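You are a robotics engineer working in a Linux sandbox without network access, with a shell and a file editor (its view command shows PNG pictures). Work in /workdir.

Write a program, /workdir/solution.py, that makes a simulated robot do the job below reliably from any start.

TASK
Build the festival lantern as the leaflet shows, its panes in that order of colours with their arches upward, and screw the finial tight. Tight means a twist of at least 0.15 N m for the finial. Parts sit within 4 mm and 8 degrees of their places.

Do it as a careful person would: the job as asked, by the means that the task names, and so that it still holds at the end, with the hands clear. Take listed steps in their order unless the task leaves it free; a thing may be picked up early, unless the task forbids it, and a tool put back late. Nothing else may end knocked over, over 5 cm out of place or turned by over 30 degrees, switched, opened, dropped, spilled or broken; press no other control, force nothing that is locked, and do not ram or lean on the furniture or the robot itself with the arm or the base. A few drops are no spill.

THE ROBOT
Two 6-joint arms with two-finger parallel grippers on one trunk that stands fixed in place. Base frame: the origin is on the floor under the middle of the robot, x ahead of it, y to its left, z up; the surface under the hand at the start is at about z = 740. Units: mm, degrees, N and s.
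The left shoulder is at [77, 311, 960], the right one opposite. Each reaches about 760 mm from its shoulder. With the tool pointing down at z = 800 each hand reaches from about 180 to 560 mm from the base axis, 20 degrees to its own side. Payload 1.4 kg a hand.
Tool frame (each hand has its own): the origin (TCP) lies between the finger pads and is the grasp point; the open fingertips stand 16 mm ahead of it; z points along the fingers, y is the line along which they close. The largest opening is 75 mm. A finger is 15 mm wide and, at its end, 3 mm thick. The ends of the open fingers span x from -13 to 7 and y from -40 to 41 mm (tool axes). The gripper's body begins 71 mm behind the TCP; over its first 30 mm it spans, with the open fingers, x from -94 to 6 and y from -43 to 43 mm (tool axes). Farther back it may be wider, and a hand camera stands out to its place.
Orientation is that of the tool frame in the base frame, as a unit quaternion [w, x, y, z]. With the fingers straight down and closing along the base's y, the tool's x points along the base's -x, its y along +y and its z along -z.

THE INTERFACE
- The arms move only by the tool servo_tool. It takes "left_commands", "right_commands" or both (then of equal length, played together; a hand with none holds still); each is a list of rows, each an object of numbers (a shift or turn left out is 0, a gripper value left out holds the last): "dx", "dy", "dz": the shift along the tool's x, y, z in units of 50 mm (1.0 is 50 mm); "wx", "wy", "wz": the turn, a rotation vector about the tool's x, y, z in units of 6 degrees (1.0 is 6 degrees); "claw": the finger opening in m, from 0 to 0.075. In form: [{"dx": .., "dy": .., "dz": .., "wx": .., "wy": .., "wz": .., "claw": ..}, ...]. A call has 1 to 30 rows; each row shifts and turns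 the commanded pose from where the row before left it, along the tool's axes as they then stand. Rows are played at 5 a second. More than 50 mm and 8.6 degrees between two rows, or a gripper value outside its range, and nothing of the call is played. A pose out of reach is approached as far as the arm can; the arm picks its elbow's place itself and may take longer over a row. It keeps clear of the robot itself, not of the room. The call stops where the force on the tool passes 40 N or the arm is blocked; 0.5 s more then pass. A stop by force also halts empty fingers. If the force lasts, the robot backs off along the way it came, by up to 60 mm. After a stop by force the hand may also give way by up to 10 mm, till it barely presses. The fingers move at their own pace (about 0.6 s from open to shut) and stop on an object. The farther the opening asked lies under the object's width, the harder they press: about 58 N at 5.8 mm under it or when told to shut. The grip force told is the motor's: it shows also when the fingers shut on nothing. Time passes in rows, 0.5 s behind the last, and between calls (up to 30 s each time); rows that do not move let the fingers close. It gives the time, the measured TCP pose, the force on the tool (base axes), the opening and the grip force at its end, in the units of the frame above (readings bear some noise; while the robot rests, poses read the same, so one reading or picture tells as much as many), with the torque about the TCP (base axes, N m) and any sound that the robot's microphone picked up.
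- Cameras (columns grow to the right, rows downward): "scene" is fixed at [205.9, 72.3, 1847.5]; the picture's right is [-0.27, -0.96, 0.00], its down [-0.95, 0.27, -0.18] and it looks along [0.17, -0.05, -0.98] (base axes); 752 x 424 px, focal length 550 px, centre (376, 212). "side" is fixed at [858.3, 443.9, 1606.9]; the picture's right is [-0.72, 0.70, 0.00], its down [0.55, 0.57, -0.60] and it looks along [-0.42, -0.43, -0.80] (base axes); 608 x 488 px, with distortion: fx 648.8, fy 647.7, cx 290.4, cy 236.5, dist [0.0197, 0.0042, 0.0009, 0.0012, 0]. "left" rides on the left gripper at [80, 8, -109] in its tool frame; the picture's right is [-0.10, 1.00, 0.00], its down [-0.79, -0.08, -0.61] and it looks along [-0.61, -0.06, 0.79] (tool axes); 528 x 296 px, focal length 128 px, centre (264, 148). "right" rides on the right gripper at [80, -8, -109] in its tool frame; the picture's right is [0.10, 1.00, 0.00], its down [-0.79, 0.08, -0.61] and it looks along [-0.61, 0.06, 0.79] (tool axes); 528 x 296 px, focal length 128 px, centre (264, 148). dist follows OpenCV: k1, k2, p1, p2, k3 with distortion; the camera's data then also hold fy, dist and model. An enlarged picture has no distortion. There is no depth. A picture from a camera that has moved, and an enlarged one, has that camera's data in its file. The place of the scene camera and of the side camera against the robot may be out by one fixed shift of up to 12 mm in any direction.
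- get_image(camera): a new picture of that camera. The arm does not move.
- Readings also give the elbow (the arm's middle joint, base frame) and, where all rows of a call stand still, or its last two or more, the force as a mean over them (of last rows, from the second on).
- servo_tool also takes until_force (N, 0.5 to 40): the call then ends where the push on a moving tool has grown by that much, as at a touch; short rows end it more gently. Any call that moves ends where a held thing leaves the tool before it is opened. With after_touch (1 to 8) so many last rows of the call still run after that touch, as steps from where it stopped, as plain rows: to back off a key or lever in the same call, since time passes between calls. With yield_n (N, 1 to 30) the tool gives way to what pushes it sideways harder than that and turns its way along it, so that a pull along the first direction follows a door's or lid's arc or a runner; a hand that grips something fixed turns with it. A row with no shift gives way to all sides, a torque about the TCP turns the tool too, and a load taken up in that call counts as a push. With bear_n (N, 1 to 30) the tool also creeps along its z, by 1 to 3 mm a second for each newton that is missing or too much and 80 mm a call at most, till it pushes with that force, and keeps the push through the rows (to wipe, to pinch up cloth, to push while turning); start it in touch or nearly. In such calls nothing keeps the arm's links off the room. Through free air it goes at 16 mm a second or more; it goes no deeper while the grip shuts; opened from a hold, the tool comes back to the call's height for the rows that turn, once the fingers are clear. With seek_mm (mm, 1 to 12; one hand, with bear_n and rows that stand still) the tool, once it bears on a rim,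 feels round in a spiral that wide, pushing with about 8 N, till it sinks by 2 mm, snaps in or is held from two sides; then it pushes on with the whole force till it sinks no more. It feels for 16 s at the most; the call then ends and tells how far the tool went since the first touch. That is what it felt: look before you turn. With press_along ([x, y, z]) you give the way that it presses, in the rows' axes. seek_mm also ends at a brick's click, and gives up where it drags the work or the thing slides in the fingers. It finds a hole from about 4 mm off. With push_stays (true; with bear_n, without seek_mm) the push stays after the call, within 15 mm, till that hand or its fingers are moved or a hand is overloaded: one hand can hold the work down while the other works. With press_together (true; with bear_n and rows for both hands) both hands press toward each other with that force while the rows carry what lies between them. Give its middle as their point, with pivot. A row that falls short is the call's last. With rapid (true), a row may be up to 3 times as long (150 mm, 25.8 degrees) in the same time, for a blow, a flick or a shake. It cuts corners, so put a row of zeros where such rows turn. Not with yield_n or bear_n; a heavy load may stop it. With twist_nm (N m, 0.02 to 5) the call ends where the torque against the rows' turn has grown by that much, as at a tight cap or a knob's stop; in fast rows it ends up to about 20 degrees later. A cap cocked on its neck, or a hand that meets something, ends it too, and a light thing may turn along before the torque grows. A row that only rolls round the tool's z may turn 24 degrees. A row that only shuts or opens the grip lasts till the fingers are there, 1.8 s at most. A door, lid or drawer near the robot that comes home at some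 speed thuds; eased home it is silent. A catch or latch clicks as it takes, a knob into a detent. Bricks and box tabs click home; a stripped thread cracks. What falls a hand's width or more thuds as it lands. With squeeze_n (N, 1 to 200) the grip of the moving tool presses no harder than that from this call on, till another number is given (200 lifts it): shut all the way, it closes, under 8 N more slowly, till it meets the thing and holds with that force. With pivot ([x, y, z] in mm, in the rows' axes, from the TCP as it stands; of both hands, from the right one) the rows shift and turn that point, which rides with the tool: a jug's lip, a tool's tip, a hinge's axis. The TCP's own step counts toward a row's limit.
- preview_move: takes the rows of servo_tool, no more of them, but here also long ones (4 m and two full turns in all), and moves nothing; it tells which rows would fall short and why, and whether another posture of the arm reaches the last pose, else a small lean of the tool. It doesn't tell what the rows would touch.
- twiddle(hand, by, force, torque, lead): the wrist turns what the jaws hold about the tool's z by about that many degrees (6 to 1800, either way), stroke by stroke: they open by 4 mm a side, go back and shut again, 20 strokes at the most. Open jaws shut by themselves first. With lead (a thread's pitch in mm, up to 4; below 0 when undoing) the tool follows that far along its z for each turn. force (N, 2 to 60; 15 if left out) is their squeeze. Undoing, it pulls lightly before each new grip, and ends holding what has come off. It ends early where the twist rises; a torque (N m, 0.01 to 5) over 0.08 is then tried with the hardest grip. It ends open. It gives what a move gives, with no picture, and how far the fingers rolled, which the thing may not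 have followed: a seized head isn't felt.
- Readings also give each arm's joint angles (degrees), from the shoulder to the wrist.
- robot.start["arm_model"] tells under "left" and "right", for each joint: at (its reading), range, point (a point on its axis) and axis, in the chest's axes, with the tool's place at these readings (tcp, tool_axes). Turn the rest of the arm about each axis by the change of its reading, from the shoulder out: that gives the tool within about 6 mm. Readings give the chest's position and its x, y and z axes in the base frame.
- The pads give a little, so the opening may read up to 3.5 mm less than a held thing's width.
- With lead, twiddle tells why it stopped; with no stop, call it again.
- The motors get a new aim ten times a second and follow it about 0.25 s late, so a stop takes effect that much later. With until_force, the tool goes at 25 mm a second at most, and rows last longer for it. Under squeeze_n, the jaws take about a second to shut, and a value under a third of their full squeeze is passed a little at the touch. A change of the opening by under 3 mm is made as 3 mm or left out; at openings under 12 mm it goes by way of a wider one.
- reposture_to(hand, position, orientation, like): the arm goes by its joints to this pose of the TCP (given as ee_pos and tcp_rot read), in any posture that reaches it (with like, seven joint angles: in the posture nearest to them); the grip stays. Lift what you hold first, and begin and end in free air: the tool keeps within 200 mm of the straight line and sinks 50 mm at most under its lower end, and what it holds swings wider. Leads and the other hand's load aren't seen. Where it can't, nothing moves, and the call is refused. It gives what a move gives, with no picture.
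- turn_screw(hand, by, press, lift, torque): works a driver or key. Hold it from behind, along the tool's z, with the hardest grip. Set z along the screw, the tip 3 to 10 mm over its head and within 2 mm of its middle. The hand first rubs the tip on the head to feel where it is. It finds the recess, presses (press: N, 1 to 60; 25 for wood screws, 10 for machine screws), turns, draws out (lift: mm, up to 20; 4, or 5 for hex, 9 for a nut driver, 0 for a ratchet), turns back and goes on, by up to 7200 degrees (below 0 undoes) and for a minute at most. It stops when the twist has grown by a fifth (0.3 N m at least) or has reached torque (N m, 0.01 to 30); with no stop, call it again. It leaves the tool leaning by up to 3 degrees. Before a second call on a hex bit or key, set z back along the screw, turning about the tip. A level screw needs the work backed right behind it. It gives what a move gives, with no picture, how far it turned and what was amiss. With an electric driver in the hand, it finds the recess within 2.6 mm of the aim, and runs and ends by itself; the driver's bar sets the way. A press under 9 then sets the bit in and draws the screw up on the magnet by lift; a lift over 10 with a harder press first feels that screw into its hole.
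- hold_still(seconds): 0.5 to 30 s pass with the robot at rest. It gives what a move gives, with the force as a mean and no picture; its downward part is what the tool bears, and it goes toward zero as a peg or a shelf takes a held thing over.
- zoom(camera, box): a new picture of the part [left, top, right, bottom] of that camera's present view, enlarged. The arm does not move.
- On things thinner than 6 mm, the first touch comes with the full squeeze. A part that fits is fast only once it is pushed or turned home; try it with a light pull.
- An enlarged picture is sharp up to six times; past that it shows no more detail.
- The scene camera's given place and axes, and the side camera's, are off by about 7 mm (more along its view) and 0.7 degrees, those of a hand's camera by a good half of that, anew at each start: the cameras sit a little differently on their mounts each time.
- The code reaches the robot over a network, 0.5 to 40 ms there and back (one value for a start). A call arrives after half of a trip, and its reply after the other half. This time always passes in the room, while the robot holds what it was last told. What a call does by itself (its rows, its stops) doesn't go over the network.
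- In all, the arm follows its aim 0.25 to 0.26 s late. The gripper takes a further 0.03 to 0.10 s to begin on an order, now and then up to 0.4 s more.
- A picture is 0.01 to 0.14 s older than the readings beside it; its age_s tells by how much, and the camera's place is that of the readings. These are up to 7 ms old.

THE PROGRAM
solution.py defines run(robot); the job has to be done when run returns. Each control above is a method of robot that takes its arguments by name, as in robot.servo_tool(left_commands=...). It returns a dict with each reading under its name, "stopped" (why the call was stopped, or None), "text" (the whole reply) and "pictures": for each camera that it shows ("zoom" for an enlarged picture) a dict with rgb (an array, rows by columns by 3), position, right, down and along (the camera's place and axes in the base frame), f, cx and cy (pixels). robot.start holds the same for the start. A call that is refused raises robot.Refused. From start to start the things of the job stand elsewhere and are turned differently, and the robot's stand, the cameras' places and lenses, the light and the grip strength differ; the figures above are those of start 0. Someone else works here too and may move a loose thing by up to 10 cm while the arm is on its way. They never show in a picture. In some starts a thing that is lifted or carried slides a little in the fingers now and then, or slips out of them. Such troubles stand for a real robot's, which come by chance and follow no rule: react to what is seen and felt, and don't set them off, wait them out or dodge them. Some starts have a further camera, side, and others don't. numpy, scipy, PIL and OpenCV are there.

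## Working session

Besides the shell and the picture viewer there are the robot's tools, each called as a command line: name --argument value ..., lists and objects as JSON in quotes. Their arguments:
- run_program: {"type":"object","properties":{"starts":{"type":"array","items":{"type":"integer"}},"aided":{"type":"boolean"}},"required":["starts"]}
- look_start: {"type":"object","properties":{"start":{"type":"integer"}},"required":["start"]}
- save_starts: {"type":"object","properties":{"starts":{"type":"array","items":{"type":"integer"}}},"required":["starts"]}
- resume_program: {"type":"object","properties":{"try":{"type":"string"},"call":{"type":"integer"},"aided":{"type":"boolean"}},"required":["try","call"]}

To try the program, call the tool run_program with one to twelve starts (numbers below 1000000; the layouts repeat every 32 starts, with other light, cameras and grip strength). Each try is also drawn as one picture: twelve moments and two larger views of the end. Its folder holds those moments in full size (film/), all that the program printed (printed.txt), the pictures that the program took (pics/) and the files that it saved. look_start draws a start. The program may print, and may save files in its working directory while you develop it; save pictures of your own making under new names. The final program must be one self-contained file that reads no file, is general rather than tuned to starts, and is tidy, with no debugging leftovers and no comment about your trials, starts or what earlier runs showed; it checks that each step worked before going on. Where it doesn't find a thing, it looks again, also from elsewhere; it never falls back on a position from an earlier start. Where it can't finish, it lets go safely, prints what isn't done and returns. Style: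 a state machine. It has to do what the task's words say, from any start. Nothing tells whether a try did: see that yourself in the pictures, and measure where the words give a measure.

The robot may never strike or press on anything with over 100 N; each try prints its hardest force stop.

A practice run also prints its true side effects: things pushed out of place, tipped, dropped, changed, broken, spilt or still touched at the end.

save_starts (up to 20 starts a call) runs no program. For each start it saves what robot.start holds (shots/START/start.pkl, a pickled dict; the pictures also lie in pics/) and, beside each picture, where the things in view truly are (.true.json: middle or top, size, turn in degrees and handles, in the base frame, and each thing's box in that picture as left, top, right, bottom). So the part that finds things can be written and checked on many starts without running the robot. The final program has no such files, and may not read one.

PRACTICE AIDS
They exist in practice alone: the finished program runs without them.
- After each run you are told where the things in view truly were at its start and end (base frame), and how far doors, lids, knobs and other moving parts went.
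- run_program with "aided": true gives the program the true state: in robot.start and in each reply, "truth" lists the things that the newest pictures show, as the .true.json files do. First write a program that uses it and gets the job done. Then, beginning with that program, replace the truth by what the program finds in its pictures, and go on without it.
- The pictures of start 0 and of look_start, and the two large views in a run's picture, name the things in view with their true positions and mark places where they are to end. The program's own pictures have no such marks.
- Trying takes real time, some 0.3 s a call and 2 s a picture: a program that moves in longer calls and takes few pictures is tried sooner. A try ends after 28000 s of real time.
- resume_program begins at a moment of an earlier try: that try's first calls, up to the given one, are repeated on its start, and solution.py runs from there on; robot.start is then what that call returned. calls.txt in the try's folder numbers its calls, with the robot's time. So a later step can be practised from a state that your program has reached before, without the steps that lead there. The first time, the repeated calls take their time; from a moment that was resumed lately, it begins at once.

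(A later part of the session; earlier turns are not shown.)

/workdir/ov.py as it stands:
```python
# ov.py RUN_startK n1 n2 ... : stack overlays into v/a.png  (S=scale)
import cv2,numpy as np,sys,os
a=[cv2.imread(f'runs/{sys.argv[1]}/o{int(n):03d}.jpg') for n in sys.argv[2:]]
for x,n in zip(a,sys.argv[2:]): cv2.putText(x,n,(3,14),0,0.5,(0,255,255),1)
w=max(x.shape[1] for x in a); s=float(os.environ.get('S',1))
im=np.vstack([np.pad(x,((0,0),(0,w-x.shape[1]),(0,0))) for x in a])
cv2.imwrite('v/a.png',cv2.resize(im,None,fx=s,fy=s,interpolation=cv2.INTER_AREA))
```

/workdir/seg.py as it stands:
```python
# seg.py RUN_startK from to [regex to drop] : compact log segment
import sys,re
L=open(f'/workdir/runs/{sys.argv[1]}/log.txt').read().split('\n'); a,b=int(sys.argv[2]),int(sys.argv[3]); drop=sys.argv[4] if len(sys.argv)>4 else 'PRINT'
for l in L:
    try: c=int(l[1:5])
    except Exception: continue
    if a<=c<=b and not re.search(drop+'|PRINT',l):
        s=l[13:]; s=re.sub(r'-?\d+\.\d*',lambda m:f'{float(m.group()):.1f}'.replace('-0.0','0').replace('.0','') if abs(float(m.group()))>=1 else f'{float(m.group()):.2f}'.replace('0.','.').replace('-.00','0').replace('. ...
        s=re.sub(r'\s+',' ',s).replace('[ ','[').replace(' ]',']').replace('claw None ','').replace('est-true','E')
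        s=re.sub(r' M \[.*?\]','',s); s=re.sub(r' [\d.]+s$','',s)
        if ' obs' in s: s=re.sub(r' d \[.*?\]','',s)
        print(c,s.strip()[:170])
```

```bash
cd /workdir && cat src/d_vision.py; python3 ov.py 049_start134 187 188 190
```

```text
# ---------------------------------------------------------------------------- matching models to pictures

def cast(bodies, eye, rays):
    """Distance, material and body number of what the models show along these rays."""
    depth, material, owner = np.full(len(rays), np.inf), np.zeros(len(rays), int), np.full(len(rays), -1)
    for number, body in enumerate(bodies):
        T = body.world
        local_eye, local_rays = (eye - T[:3, 3]) @ T[:3, :3], rays @ T[:3, :3]
        for solid in body.solids:
            to_middle = solid.middle - local_eye
            beyond = to_middle @ to_middle - solid.reach ** 2
            i = np.flatnonzero(local_rays @ to_middle > (math.sqrt(beyond) if beyond > 0 else -np.inf))
            if len(i):
                t, face = solid.hit(local_eye, local_rays[i])
                nearer = t < depth[i]
                i = i[nearer]
                depth[i], material[i], owner[i] = t[nearer], face[nearer], number
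    return depth, material, owner


class View:
    """A picture, and the body that stands for its camera (x right, y down, z along the view)."""

    def __init__(self, picture, camera, balance):
        self.rgb, self.camera, self.balance = picture['rgb'], camera, balance
        self.f, self.centre = float(picture['f']), np.array([picture['cx'], picture['cy']], float) - 0.5
        self.size = np.array(self.rgb.shape[1::-1])
        self.smooth = cv2.GaussianBlur(self.rgb.astype(np.float32), (0, 0), 0.6)

    def project(self, points):
        local = carry(inverse(self.camera.world), points)
        return self.centre + self.f * local[..., :2] / np.maximum(local[..., 2:], 1e-3)

    def rays(self, pixels):
        flat = (np.asarray(pixels, float) - self.centre) / self.f
        return unit(np.concatenate([flat, np.ones_like(flat[..., :1])], -1)) @ self.camera.world[:3, :3].T

    def on_level(self, pixels, z):
        """The points at height z that show at these pixels."""
        eye, rays = self.camera.world[:3, 3], self.rays(pixels)
        return eye + rays * ((z - eye[2]) / np.minimum(rays[..., 2:], -1e-6))

    def inside(self, pixels, border=0.0):
        return ((pixels >= border) & (pixels <= self.size - 1 - border)).all(-1)

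    def sample(self, pixels):
        pixels = pixels.astype(np.float32)
        return cv2.remap(self.smooth, pixels[..., 0], pixels[..., 1], cv2.INTER_LINEAR, borderMode=cv2.BORDER_REPLICATE)

    def colour(self, pixels):
        return colour_of(self.sample(pixels)) - self.balance

    def cast(self, bodies, pixels):
        return cast(bodies, self.camera.world[:3, 3], self.rays(pixels))

    def kept(self):
        """This view, with a camera that stays where the picture was taken."""
        view = copy.copy(self)
        view.camera = Body('camera', T=self.camera.world)
        return view

    def outline(self, body, spacing):
        """Points along all edges of a body, about spacing pixels apart, and their directions, in its own frame."""
        eye = carry(inverse(body.world), self.camera.world[:3, 3])
        lines = np.concatenate([solid.lines(eye) for solid in body.solids])
        a, along = lines[:, 0] - eye, unit(lines[:, 1] - lines[:, 0])
        start = (a * along).sum(1)
        far = np.linalg.norm(a - start[:, None] * along, axis=1) + 1e-6
        first = np.arctan2(start, far)
        sweep = np.arctan2(start + np.linalg.norm(lines[:, 1] - lines[:, 0], axis=1), far) - first
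        i, share = spread(np.round(sweep * self.f / spacing).astype(int))
        points = [lines[i, 0] + along[i] * (far[i] * np.tan(first[i] + share * sweep[i]) - start[i])[:, None]]
        directions = [along[i]]
        circles = np.concatenate([solid.circles for solid in body.solids])
        size = circles[:, 3] * self.f / np.linalg.norm(circles[:, :3] - eye, axis=1)
        i, share = spread(np.minimum(np.round(2 * math.pi * size / spacing), 200).astype(int))
        cosine, sine = np.cos(2 * math.pi * share), np.sin(2 * math.pi * share)
        points.append(circles[i, :3] + circles[i, 3:] * np.c_[cosine, sine, 0 * sine])
        directions.append(np.c_[-sine, cosine, 0 * sine])
        return np.concatenate(points), np.concatenate(directions)


class Edges:
    """The places where a body's model shows a change of material in a view, and where the picture shows it."""

    REACH = 8

    def __init__(self, view, body, scene, search, spacing):
        self.view, self.body = view, body
        local, directions = view.outline(body, spacing)
        T, eye = body.world, view.camera.world[:3, 3]
        points = carry(T, local)
        pixels = view.project(points)
        i = np.flatnonzero(view.inside(pixels, 3))
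        along = unit(view.project(points[i] + 0.01 * directions[i] @ T[:3, :3].T) - pixels[i])
        normal = along[:, ::-1] * [1, -1]
        depth, sides, _ = view.cast(scene, np.r_[pixels[i] - 0.004 * normal, pixels[i] + 0.004 * normal])
        depth, sides = depth.reshape(2, -1), sides.reshape(2, -1)
        keep = (np.abs(depth.min(0) - np.linalg.norm(points[i] - eye, axis=1)) < 1.2) & DISTINCT[sides[0], sides[1]]
        i, normal, sides = i[keep], normal[keep], sides[:, keep]
        step = max(0.75, search / self.REACH)
        clear = view.cast(scene, np.r_[pixels[i] - 2.6 * step * normal, pixels[i] + 2.6 * step * normal])[1]
        keep = ~DISTINCT[clear.reshape(2, -1), sides].any(0)
        self.index, self.normal, self.sides = i[keep], normal[keep], sides[:, keep]
        self.local, self.found, self.weight = local[self.index], pixels[self.index], np.zeros(len(self.index))
        self.swelling = body.blur * ((self.found - view.project(carry(T, body.solids[0].middle))) * self.normal).sum(1)
        if len(self.index):
            self.search(step, search)

    def search(self, step, search):
        """Finds the step from the one material to the other across each edge, then its steepest place."""
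        half = 3
        offsets = np.arange(-self.REACH - half, self.REACH + half + 1) * step
        colour = self.view.colour(self.found[:, None] + offsets[:, None] * self.normal[:, None])
        votes = vote(colour, self.sides[1][:, None], self.sides[0][:, None])
        count = len(offsets) - 2 * half
        score = sum(votes[:, half + k:half + k + count] - votes[:, half - k:half - k + count] for k in (1, 2, 3)) / 6
        offsets = offsets[half:-half]
        best = (score - 0.25 * (offsets / search) ** 2).argmax(1)
        self.weight = np.clip((score[np.arange(len(best)), best] - 0.25) / 0.4, 0, 1)
        fine = offsets[best, None] + np.linspace(-3, 3, 13) * step
        rgb = self.view.sample(self.found[:, None] + fine[..., None] * self.normal[:, None])
        change = unit(rgb[:, -3:].mean(1) - rgb[:, :3].mean(1))
        slope = np.maximum(np.einsum('nkc,nc->nk', np.diff(rgb, axis=1), change), 0) ** 2 + 1e-9
        offset = (slope * (fine[:, 1:] + fine[:, :-1]) / 2).sum(1) / slope.sum(1)
        self.found = self.found + offset[:, None] * self.normal

    def misses(self):
        """How far, in pixels, the picture's edges lie from the model's."""
        return ((self.found - self.view.project(carry(self.body.world, self.local))) * self.normal).sum(1)

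    def jacobian(self, free):
        """How the model's edges move for steps of the free bodies, each in its own frame."""
        C, points = self.view.camera.world, carry(self.body.world, self.local)
        seen = carry(inverse(C), points)
        pull = np.c_[self.normal, -(self.normal * seen[:, :2]).sum(1) / seen[:, 2]] * self.view.f / seen[:, 2:]
        pull = pull @ C[:3, :3].T
        columns = []
        for body in free:
            sign, T = self.body.rides_on(body) - self.view.camera.rides_on(body), body.world
            lever = np.cross(points - T[:3, 3], pull) * math.pi / 180
            columns.append(sign * np.c_[pull @ T[:3, :3], lever @ T[:3, :3]])
        return np.concatenate(columns, 1)


class Match:
    """Moves some bodies till the models' edges lie on the pictures' edges.

    free maps each body that may move to how far it may be off: six deviations in its own frame, or a covariance.
    """

    EDGE_NOISE = 1.0

    def __init__(self, views, scene, free, searches, use=None, spacing=5.0):
        self.free = list(free)
        self.start = [body.T.copy() for body in self.free]
        self.prior = np.zeros((6 * len(free), 6 * len(free)))
        for k, doubt in enumerate(free.values()):
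            doubt = np.asarray(doubt, float)
            self.prior[6 * k:6 * k + 6, 6 * k:6 * k + 6] = np.linalg.inv(np.diag(doubt ** 2) if doubt.ndim == 1 else doubt)
        self.covariance = np.linalg.inv(self.prior)
        for search in searches:
            self.edges = [Edges(view, body, scene, search, spacing) for view in views for body in use or scene
                          if body.solids and any(body.rides_on(f) != view.camera.rides_on(f) for f in free)]
            self.edges = [edges for edges in self.edges if len(edges.index)]
            for tolerance in (0.5, 0.3, 0.2, 0.2):
                self.improve(max(0.7, tolerance * search), max(1.0, search / 4))

    def improve(self, tolerance, coarseness):
        drift = np.concatenate([to_step(inverse(start) @ body.T) for start, body in zip(self.start, self.free)])
        normal, pull = self.prior.copy(), -self.prior @ drift
        for edges in self.edges:
            misses, jacobian = edges.misses(), edges.jacobian(self.free)
            weight = edges.weight / (1 + (misses / tolerance) ** 2) ** 2 / (self.EDGE_NOISE * coarseness) ** 2
            terms = np.c_[jacobian, misses]
            sums, size = terms.T @ (terms * weight[:, None]), (weight * edges.swelling) @ terms
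            sums -= np.outer(size, size) / (1 + weight @ edges.swelling ** 2)   # a wrong size tells nothing
            normal += sums[:-1, :-1]
            pull += sums[:-1, -1]
        self.covariance = np.linalg.inv(normal)
        for body, step in zip(self.free, (self.covariance @ pull).reshape(-1, 6)):
            body.T = body.T @ from_step(step)

    def doubt(self, body):
        k = 6 * self.free.index(body)
        return self.covariance[k:k + 6, k:k + 6]

    def support(self, body=None, within=1.5):
        """How many edge points (of a body, or of all) the pictures bear out, and what share of them that is."""
        chosen = [edges for edges in self.edges if body is None or edges.body is body]
        good = sum(float((edges.weight * (np.abs(edges.misses()) < within)).sum()) for edges in chosen)
        return good, good / max(1, sum(len(edges.index) for edges in chosen))

    def shows(self, body):
        count, share = self.support(body)
        return count > 8 and share > 0.42
```

View /workdir/v/a.png

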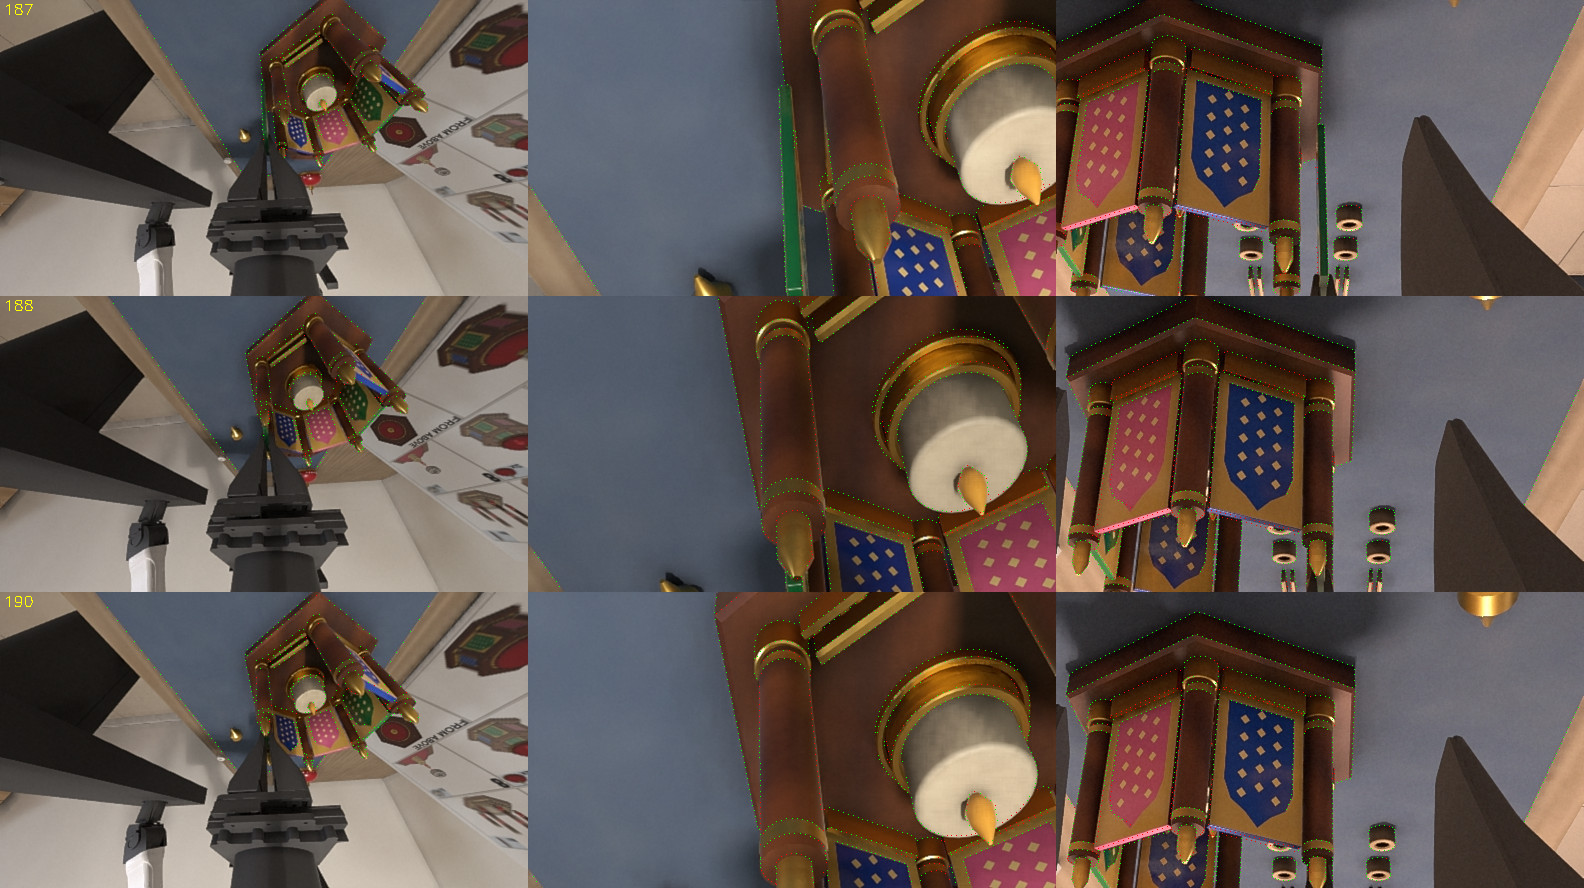

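```bash
cd /workdir && python3 seg.py 049_start131 1490 1610 '^[0-9]+ +(dome|ring)' | cut -c1-210 | head -150
```

```text
1491 obs383 r tcp [-17 -12.5 210.9] sup 732/.76
1491 dome [.60 1.2 111.5] ax[-.10 0] | E [-.48 .20 .53] tilt 0 moved [.59 .59 .10 -.07 -.01 0] sup 312/.63
1491 STATE choose dome sb1.5 rt2592
1491 STATE plan bead sb0 rt2592
1491 STATE examine bead sb0 rt2592
1492 play r n21 tcp [-191.3 -326.8 71.7] err [-1.2 2.4 -1.1] .54 F [0 -.30 -.20] gap 34 g0
1494 obs384 r tcp [-191.1 -326.6 71.6] sup 255/.70
1495 play r n17 tcp [-202.3 -328.9 108.1] err [.07 .29 -1] .41 F [.80 .50 -.20] gap 34 g0
1497 obs385 r tcp [-203.2 -328.3 108.4] sup 135/.72
1497 FIND find_near True bead [-197.1 -334.4 -.12] ax[.58 .02] z1 perched True moved 2.2
1497 STATE choose bead sb0 rt2603
1497 STATE plan bead sb0 rt2603
1497 take l at [-197 -334 0] tilt50 w25.2 c2.3 q[61 65 68 -2 92 4] | put l at [1 1 180] tilt50 w25.2 c11 q[22 30 88 12 84 -5]
1497 STATE fetch bead sb0 rt2604
1498 play r n22 tcp [-377.2 -574.1 251.7] err [.18 .50 -1.6] .37 F [.50 -.60 -.70] gap 34 g0
1499 play l n23 claw 41.2 tcp [-206.8 -316.8 84.4] err [1.2 -1.7 -1.1] .34 F [-.60 1.8 .30] gap 40.1 g0
1501 obs386 l tcp [-206.9 -316.6 83.8] sup 206/.73
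1501 bead [-196.8 -334.7 -.16] ax[.51 -.15] moved [-.39 .05 -.04 -.18 -.04 -.01] sup 64/.78
1502 play l n5 tcp [-208.2 -315.6 44.2] err [1.1 -1.4 -1.5] .33 F [-.10 .60 .50] gap 40.1 g.10
1504 obs387 l tcp [-206.7 -314.4 45] sup 247/.76
1504 bead [-196.7 -335 -.12] ax[.31 -.31] moved [-.26 .18 .04 -.24 .06 -.01] sup 65/.82
1505 play l n5 tcp [-200.6 -328.3 17.9] err [1.3 -1.4 -.72] .33 F [-1.2 1.1 .80] gap 40.1 g.10
1507 obs388 l tcp [-200 -327.5 17.9] sup 190/.62
1507 bead [-196.8 -335.3 .11] ax[.32 -.33] moved [-.04 .34 .24 -.02 -.02 0] sup 23/.34
1507 SETBACK fetch the bead is not where it was
1507 STATE recover bead sb1 rt2621
1507 STATE examine bead sb1 rt2621
1510 play l n63 tcp [-376.9 431.6 251.1] err [2.3 -2 -1.7] .29 F [.90 0 .20] gap 40.1 g0
1511 play r n17 tcp [-191.9 -328.2 107] err [.91 .08 -.62] .37 F [.30 -.70 -.70] gap 34 g0
1513 obs389 r tcp [-191.8 -328.2 106.3] sup 261/.78
1514 play r n11 tcp [-199.7 -327.3 105.9] err [.06 .50 -.50] .35 F [-.70 .20 -1.3] gap 34 g.10
1516 obs390 r tcp [-199.7 -327 106.1] sup 211/.70
1516 FIND find_near True bead [-197 -334.7 .09] ax[.60 .04] z1 perched True moved .70
1516 STATE choose bead sb1 rt2643
1516 STATE plan bead sb1 rt2643
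1516 take l at [-197 -335 0] tilt50 w25.2 c2.6 q[58 66 65 1 74 -12] | put l at [1 1 180] tilt50 w25.2 c11 q[22 30 88 12 84 -5]
1516 STATE fetch bead sb1 rt2643
1517 play r n18 tcp [-377.2 -573.3 252.9] err [-.03 1.3 1.2] .22 F [-.30 .50 .30] gap 34 g.10
1519 play l n55 claw 41.2 tcp [-200.5 -314.8 84.2] err [1 -2.3 -.63] .21 F [0 1.7 -.40] gap 40.1 g.10
1521 obs391 l tcp [-202.8 -315.4 84.4] sup 177/.78
1521 bead [-197.3 -334.2 .05] ax[.44 -.19] moved [.49 -.23 -.04 -.28 -.01 -.01] sup 68/.78
1522 play l n5 tcp [-201.2 -311.7 45.2] err [.75 -1 -.95] .24 F [0 -.60 -.30] gap 40.1 g0
1524 obs392 l tcp [-200.1 -311.2 44.9] sup 164/.72
1524 bead [-197.3 -334.2 .04] ax[.29 -.26] moved [-.01 .02 0 -.15 .07 -.01] sup 58/.72
1525 play l n5 tcp [-198.3 -326.4 17.7] err [1.4 -1.2 -.67] .48 F [-1.6 1.5 0] gap 40.1 g.10
1527 obs393 l tcp [-196.7 -325.6 17.4] sup 132/.61
1527 bead [-197.2 -334.4 .14] ax[.28 -.26] moved [-.14 .05 .10 0 .01 0] sup 21/.35
1527 SETBACK fetch the bead is not where it was
1527 STATE recover bead sb2 rt2665
1527 STATE examine bead sb2 rt2665
1530 play l n71 tcp [-379.8 431.9 251.8] err [-.85 -2.4 .06] .28 F [.10 .70 .80] gap 40.1 g0
1531 play r n18 tcp [-184.2 -315.6 96.7] err [-1.6 .44 -2.3] .34 F [1.2 .20 -.10] gap 34 g.20
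1533 obs394 r tcp [-184.1 -315.6 96.7] sup 199/.72
1534 play r n11 tcp [-173.2 -333 99.9] err [.48 1.1 -.29] .34 F [-.10 -1.3 .30] gap 34 g.10
1536 obs395 r tcp [-173.1 -334 100.2] sup 246/.73
1536 FIND find_near True bead [-197.5 -334.6 .43] ax[.57 .18] z1 perched True moved .40
1536 STATE choose bead sb2 rt2690
1536 STATE plan bead sb2 rt2690
1536 take l at [-197 -335 0] tilt50 w25.2 c3 q[65 68 61 5 110 20] | put l at [1 1 180] tilt50 w25.2 c11 q[22 30 88 12 84 -4]
1536 STATE fetch bead sb2 rt2690
1537 play r n18 tcp [-376.7 -573.6 251.7] err [.90 1.4 -1] .51 F [-.60 -1.2 .20] gap 34 g.10
1539 play l n54 claw 41.2 tcp [-215.5 -321 84.3] err [-.25 -.20 -1] .39 F [0 .50 -.30] gap 40.1 g.10
1541 obs396 l tcp [-217.6 -323.9 84.3] sup 265/.76
1541 bead [-197.4 -334.3 .33] ax[.58 -.03] moved [.18 -.24 -.11 -.16 -.13 -.01] sup 68/.79
1542 play l n5 tcp [-215.7 -320.8 46.2] err [-1.3 -.50 -.44] .27 F [.40 -.30 1.3] gap 40.1 g.10
1544 obs397 l tcp [-214.9 -319.9 46] sup 332/.80
1544 bead [-197.6 -334.4 .24] ax[.49 -.03] moved [.11 .13 -.09 -.06 .08 0] sup 72/.81
1545 play l n5 tcp [-204.2 -330.3 16.9] err [-.38 -1.1 -1.3] .14 F [.60 .60 -.50] gap 40.1 g0
1547 obs398 l tcp [-204.1 -329.8 16.4] sup 243/.67
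1547 bead [-197.5 -334.3 .09] ax[.32 -.20] moved [-.06 -.16 -.14 -.24 .03 -.01] sup 27/.38
1548 play l n6 claw 0 {'squeeze_n': 30} tcp [-204.1 -330 16.2] err [-.38 -1.3 -1.5] .22 F [-.40 .70 .20] gap 23.8 g26.9
1549 play l n2 tcp [-203.6 -330.5 18.6] err [0 -.96 -3.8] .23 F [-.10 0 -1.6] gap 23.8 g26.1
1550 play l n5 tcp [-203.3 -330.1 34.2] err [.55 -1.1 -4.4] .15 F [.30 -.10 -.90] gap 23.8 g26.2
1552 obs399 l tcp [-203.4 -329.5 33.8] sup 245/.74
1552 bead [-197.2 -334.4 17.7] ax[.07 .34] moved [.09 -.02 .05 0 -.64 0] sup 17/.62
1552 STATE carry bead sb2 rt2723
1553 play l n22 tcp [-8.1 4 238] err [-.82 -.43 .38] .25 F [.10 -.60 .40] gap 23.8 g26.2
1554 play r n28 claw 75 tcp [-127.7 -144.5 217.8] err [.15 1.8 -3.3] .35 F [-.20 .90 .60] gap 74.9 g.10
1556 obs400 r tcp [-128 -144.5 218.5] sup 712/.78
1558 obs401 r tcp [-128.1 -144.5 218.6] sup 716/.78
1561 obs402 l tcp [-6.7 4.1 238.8] sup 208/.85
1561 bead [.95 1.4 222.5] ax[-.55 .04] moved [.15 0 -.17 0 -.34 0] sup 3/.60
1561 dome [.69 .90 111.6] ax[-.11 -.05] | E [-.40 -.14 .60] tilt 0 moved [.15 .04 .03 .02 -.02 0] sup 154/.83
1561 ring [.51 -.13 106.5] ax[-.06 -.07] | E [-.50 -.14 .47] tilt 0 moved [0 -.06 .03 -.01 .02 0] sup 29/.97
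1561 STATE fit bead sb2 rt2743
1562 play l n6 tcp [-8 3.3 219] err [-1 -.45 -1.4] .15 F [-1.5 .30 -.30] gap 23.8 g26.8
1565 obs403 l tcp [-7.6 3.5 219.6] sup 307/.74
1565 bead [-.02 .75 203.1] ax[-.63 .12] moved [-.04 .01 -.30 0 -.13 0] sup 4/.44
1565 dome [1.1 1.2 111.7] ax[-.20 -.05] | E [-.02 .20 .67] tilt 0 moved [.23 -.02 .04 -.02 -.04 0] sup 217/.72
1565 ring [.77 .07 106.5] ax[-.10 -.07] | E [-.24 .06 .50] tilt 0 moved [-.23 .09 .03 .04 .02 0] sup 41/.87
1566 play l n2 tcp [-6.1 3.9 221.3] err [.01 -.57 -.91] .25 F [-.10 -.50 -.50] gap 23.8 g26.9
1569 obs404 l tcp [-6.5 3.4 221.2] sup 295/.75
1569 bead [1.2 .62 205.1] ax[-.90 .29] moved [.04 .01 .53 0 -.23 0] sup 4/.67
1569 dome [1.4 1.6 111.7] ax[-.28 -.08] | E [.21 .50 .71] tilt 0 moved [.07 .09 .02 -.01 -.04 0] sup 215/.72
1569 ring [1.1 .28 106.5] ax[-.14 -.08] | E [.06 .27 .52] tilt 0 moved [-.19 .08 .02 .03 .02 .01] sup 36/.87
1570 play l n3 tcp [-7.2 4.2 214.6] err [-1.1 -.50 .21] .18 F [-.70 -.60 -.10] gap 23.8 g26.1
1573 obs405 l tcp [-7.1 3.8 214.8] sup 336/.71
1573 bead [.66 1 198.9] ax[-1.4 .48] moved [.10 .01 .16 0 -.53 0] sup 5/.33
1573 dome [1.6 1.6 111.7] ax[-.40 -.10] | E [.31 .57 .72] tilt 0 moved [.13 -.08 .01 -.03 -.06 0] sup 237/.69
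1573 ring [1.1 .35 106.5] ax[-.19 -.08] | E [.10 .34 .52] tilt 0 moved [-.06 0 0 .04 .03 0] sup 45/.82
1574 play l n6 tcp [-7 3.8 195.6] err [-.94 -.89 -.55] .26 F [-1.2 .30 .50] gap 23.8 g26.5
1577 obs406 l tcp [-7.7 3.5 195.7] sup 437/.66
1577 bead [0 .85 179.6] ax[-.78 .23] moved [-.10 .01 -.23 0 .66 0] sup 15/.41
1577 dome [.92 1.4 111.8] ax[-.42 -.24] | E [.59 .22 .81] tilt 0 moved [-.08 .17 .07 .03 -.10 0] sup 229/.58
1577 ring [.57 .03 106.5] ax[-.15 -.14] | E [-.44 .02 .54] tilt 0 moved [.53 -.31 .03 -.07 .03 -.01] sup 115/.89
1577 STATE release bead sb2 rt2764
1578 play l n3 claw 41.2 tcp [-8 3.4 195.3] err [-1.2 -1.1 -.95] .19 F [1.2 -.10 0] gap 40.7 g.10
1579 play l n5 tcp [-20.2 6.7 224.4] err [.28 -1.6 -2.9] .18 F [-.10 .60 .10] gap 40.7 g0
1579 STATE check bead sb2 rt2772
1582 obs407 l tcp [-19.8 8 223.9] sup 362/.65
1582 bead [.54 .99 179.3] ax[-.42 -.21] moved [.15 -.09 -.46 -.03 -.02 0] sup 16/.39
1582 SETBACK check the bead does not sit in its place
1582 STATE recover bead sb3 rt2775
1582 STATE examine bead sb3 rt2775
1583 play l n9 tcp [-5.3 -7.2 288.4] err [-.08 -1.4 -.93] .54 F [-1.6 .30 -.80] gap 40.7 g0
1586 obs408 l tcp [-5.1 -8.1 289] sup 361/.73
1586 FIND find_near True bead [7.9 -6.8 170] ax[.96 1.7] z1 perched True moved 14.7
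1586 STATE choose bead sb3 rt2780
1586 STATE plan bead sb3 rt2780
1586 take l at [8 -7 170] tilt66 w25.2 c13.1 q[16 31 100 -12 58 -14] | put l at [1 1 180] tilt65 w25.2 c10.5 q[22 24 109 -18 83 -3]
1586 STATE fetch bead sb3 rt2783
1587 play l n7 claw 41.2 tcp [-8.1 16.5 251.2] err [1.2 .66 -1.9] .36 F [.50 -.60 -.40] gap 40.7 g.20
1590 obs409 l tcp [-7.8 17.1 250.1] sup 357/.62
1590 bead [8.9 -6.4 170] ax[.96 1.7] moved [1 -.34 .04 0 0 0] sup 0/0
1590 SETBACK fetch the bead is not where it was
1590 STATE recover bead sb4 rt2788
1590 STATE examine bead sb4 rt2788
1591 play l n9 tcp [6.6 -17.2 278.6] err [-.65 -1.6 -.28] .33 F [-.30 .20 -.60] gap 40.7 g.10
1594 obs410 l tcp [5.8 -19 278.9] sup 402/.68
1594 FIND find_near True bead [9.7 -3.9 169.8] ax[.71 2] z1 perched True moved 2.6
1594 STATE choose bead sb4 rt2793
1594 STATE plan bead sb4 rt2793
1594 take l at [10 -4 170] tilt65 w25.2 c12.2 q[21 28 107 -19 81 -1] | put l at [0 1 180] tilt65 w25.2 c10.5 q[22 24 109 -18 83 -3]
1594 STATE fetch bead sb4 rt2795
1595 play l n7 claw 41.2 tcp [-14.9 10.5 250.9] err [-.81 -.81 -1.8] .49 F [-.50 .20 .10] gap 40.7 g0
1598 obs411 l tcp [-14.3 11.4 250.5] sup 351/.65
1598 bead [9.7 -3.9 169.8] ax[.71 2] moved [0 0 0 0 0 0] sup 0/0
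1598 SETBACK fetch the bead is not where it was
1598 STATE recover bead sb5 rt2801
1598 STATE examine bead sb5 rt2801
1599 play l n8 tcp [-25 21.2 318.9] err [-.53 -1.4 .02] .58 F [-1.9 -.30 -.10] gap 40.7 g.10
1602 obs412 l tcp [-25.5 20.9 319.4] sup 405/.68
1602 FIND find_near True bead [7.2 -7.6 169.7] ax[-.89 -.27] z1 perched True moved 4.8
1602 STATE choose bead sb5 rt2806
1602 STATE plan bead sb5 rt2806
1602 take l at [7 -8 170] tilt65 w25.2 c11.7 q[17 30 101 -12 60 -16] | put l at [0 1 180] tilt65 w25.2 c10.5 q[22 24 109 -17 83 -3]
1602 STATE fetch bead sb5 rt2810
1603 play l n7 claw 41.2 tcp [-10.1 12.9 251.2] err [.35 -1.2 -1.4] .67 F [-.10 -.90 .20] gap 40.7 g.10
1606 obs413 l tcp [-10.3 12.7 250.5] sup 372/.62
1606 bead [6.7 -9.5 169.8] ax[-.90 -.28] moved [-1.6 -1.1 .08 0 -.01 0] sup 3/.10
```

```bash
cd /workdir && python3 ov.py 049_start131 388 406 407 408; cp v/a.png v/b.png; ls runs/049_start131/f15*; python3 -c "
import cv2,numpy as np
a=[cv2.imread(f) for f in ['runs/049_start131/f1586_near_bead.jpg','runs/049_start131/f1594_near_bead.jpg','runs/049_start131/f1602_near_bead.jpg']]
cv2.imwrite('v/a.png',np.hstack(a))"
```

```text
runs/049_start131/f1516_near_bead.jpg
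runs/049_start131/f1536_near_bead.jpg
runs/049_start131/f1586_near_bead.jpg
runs/049_start131/f1594_near_bead.jpg
```

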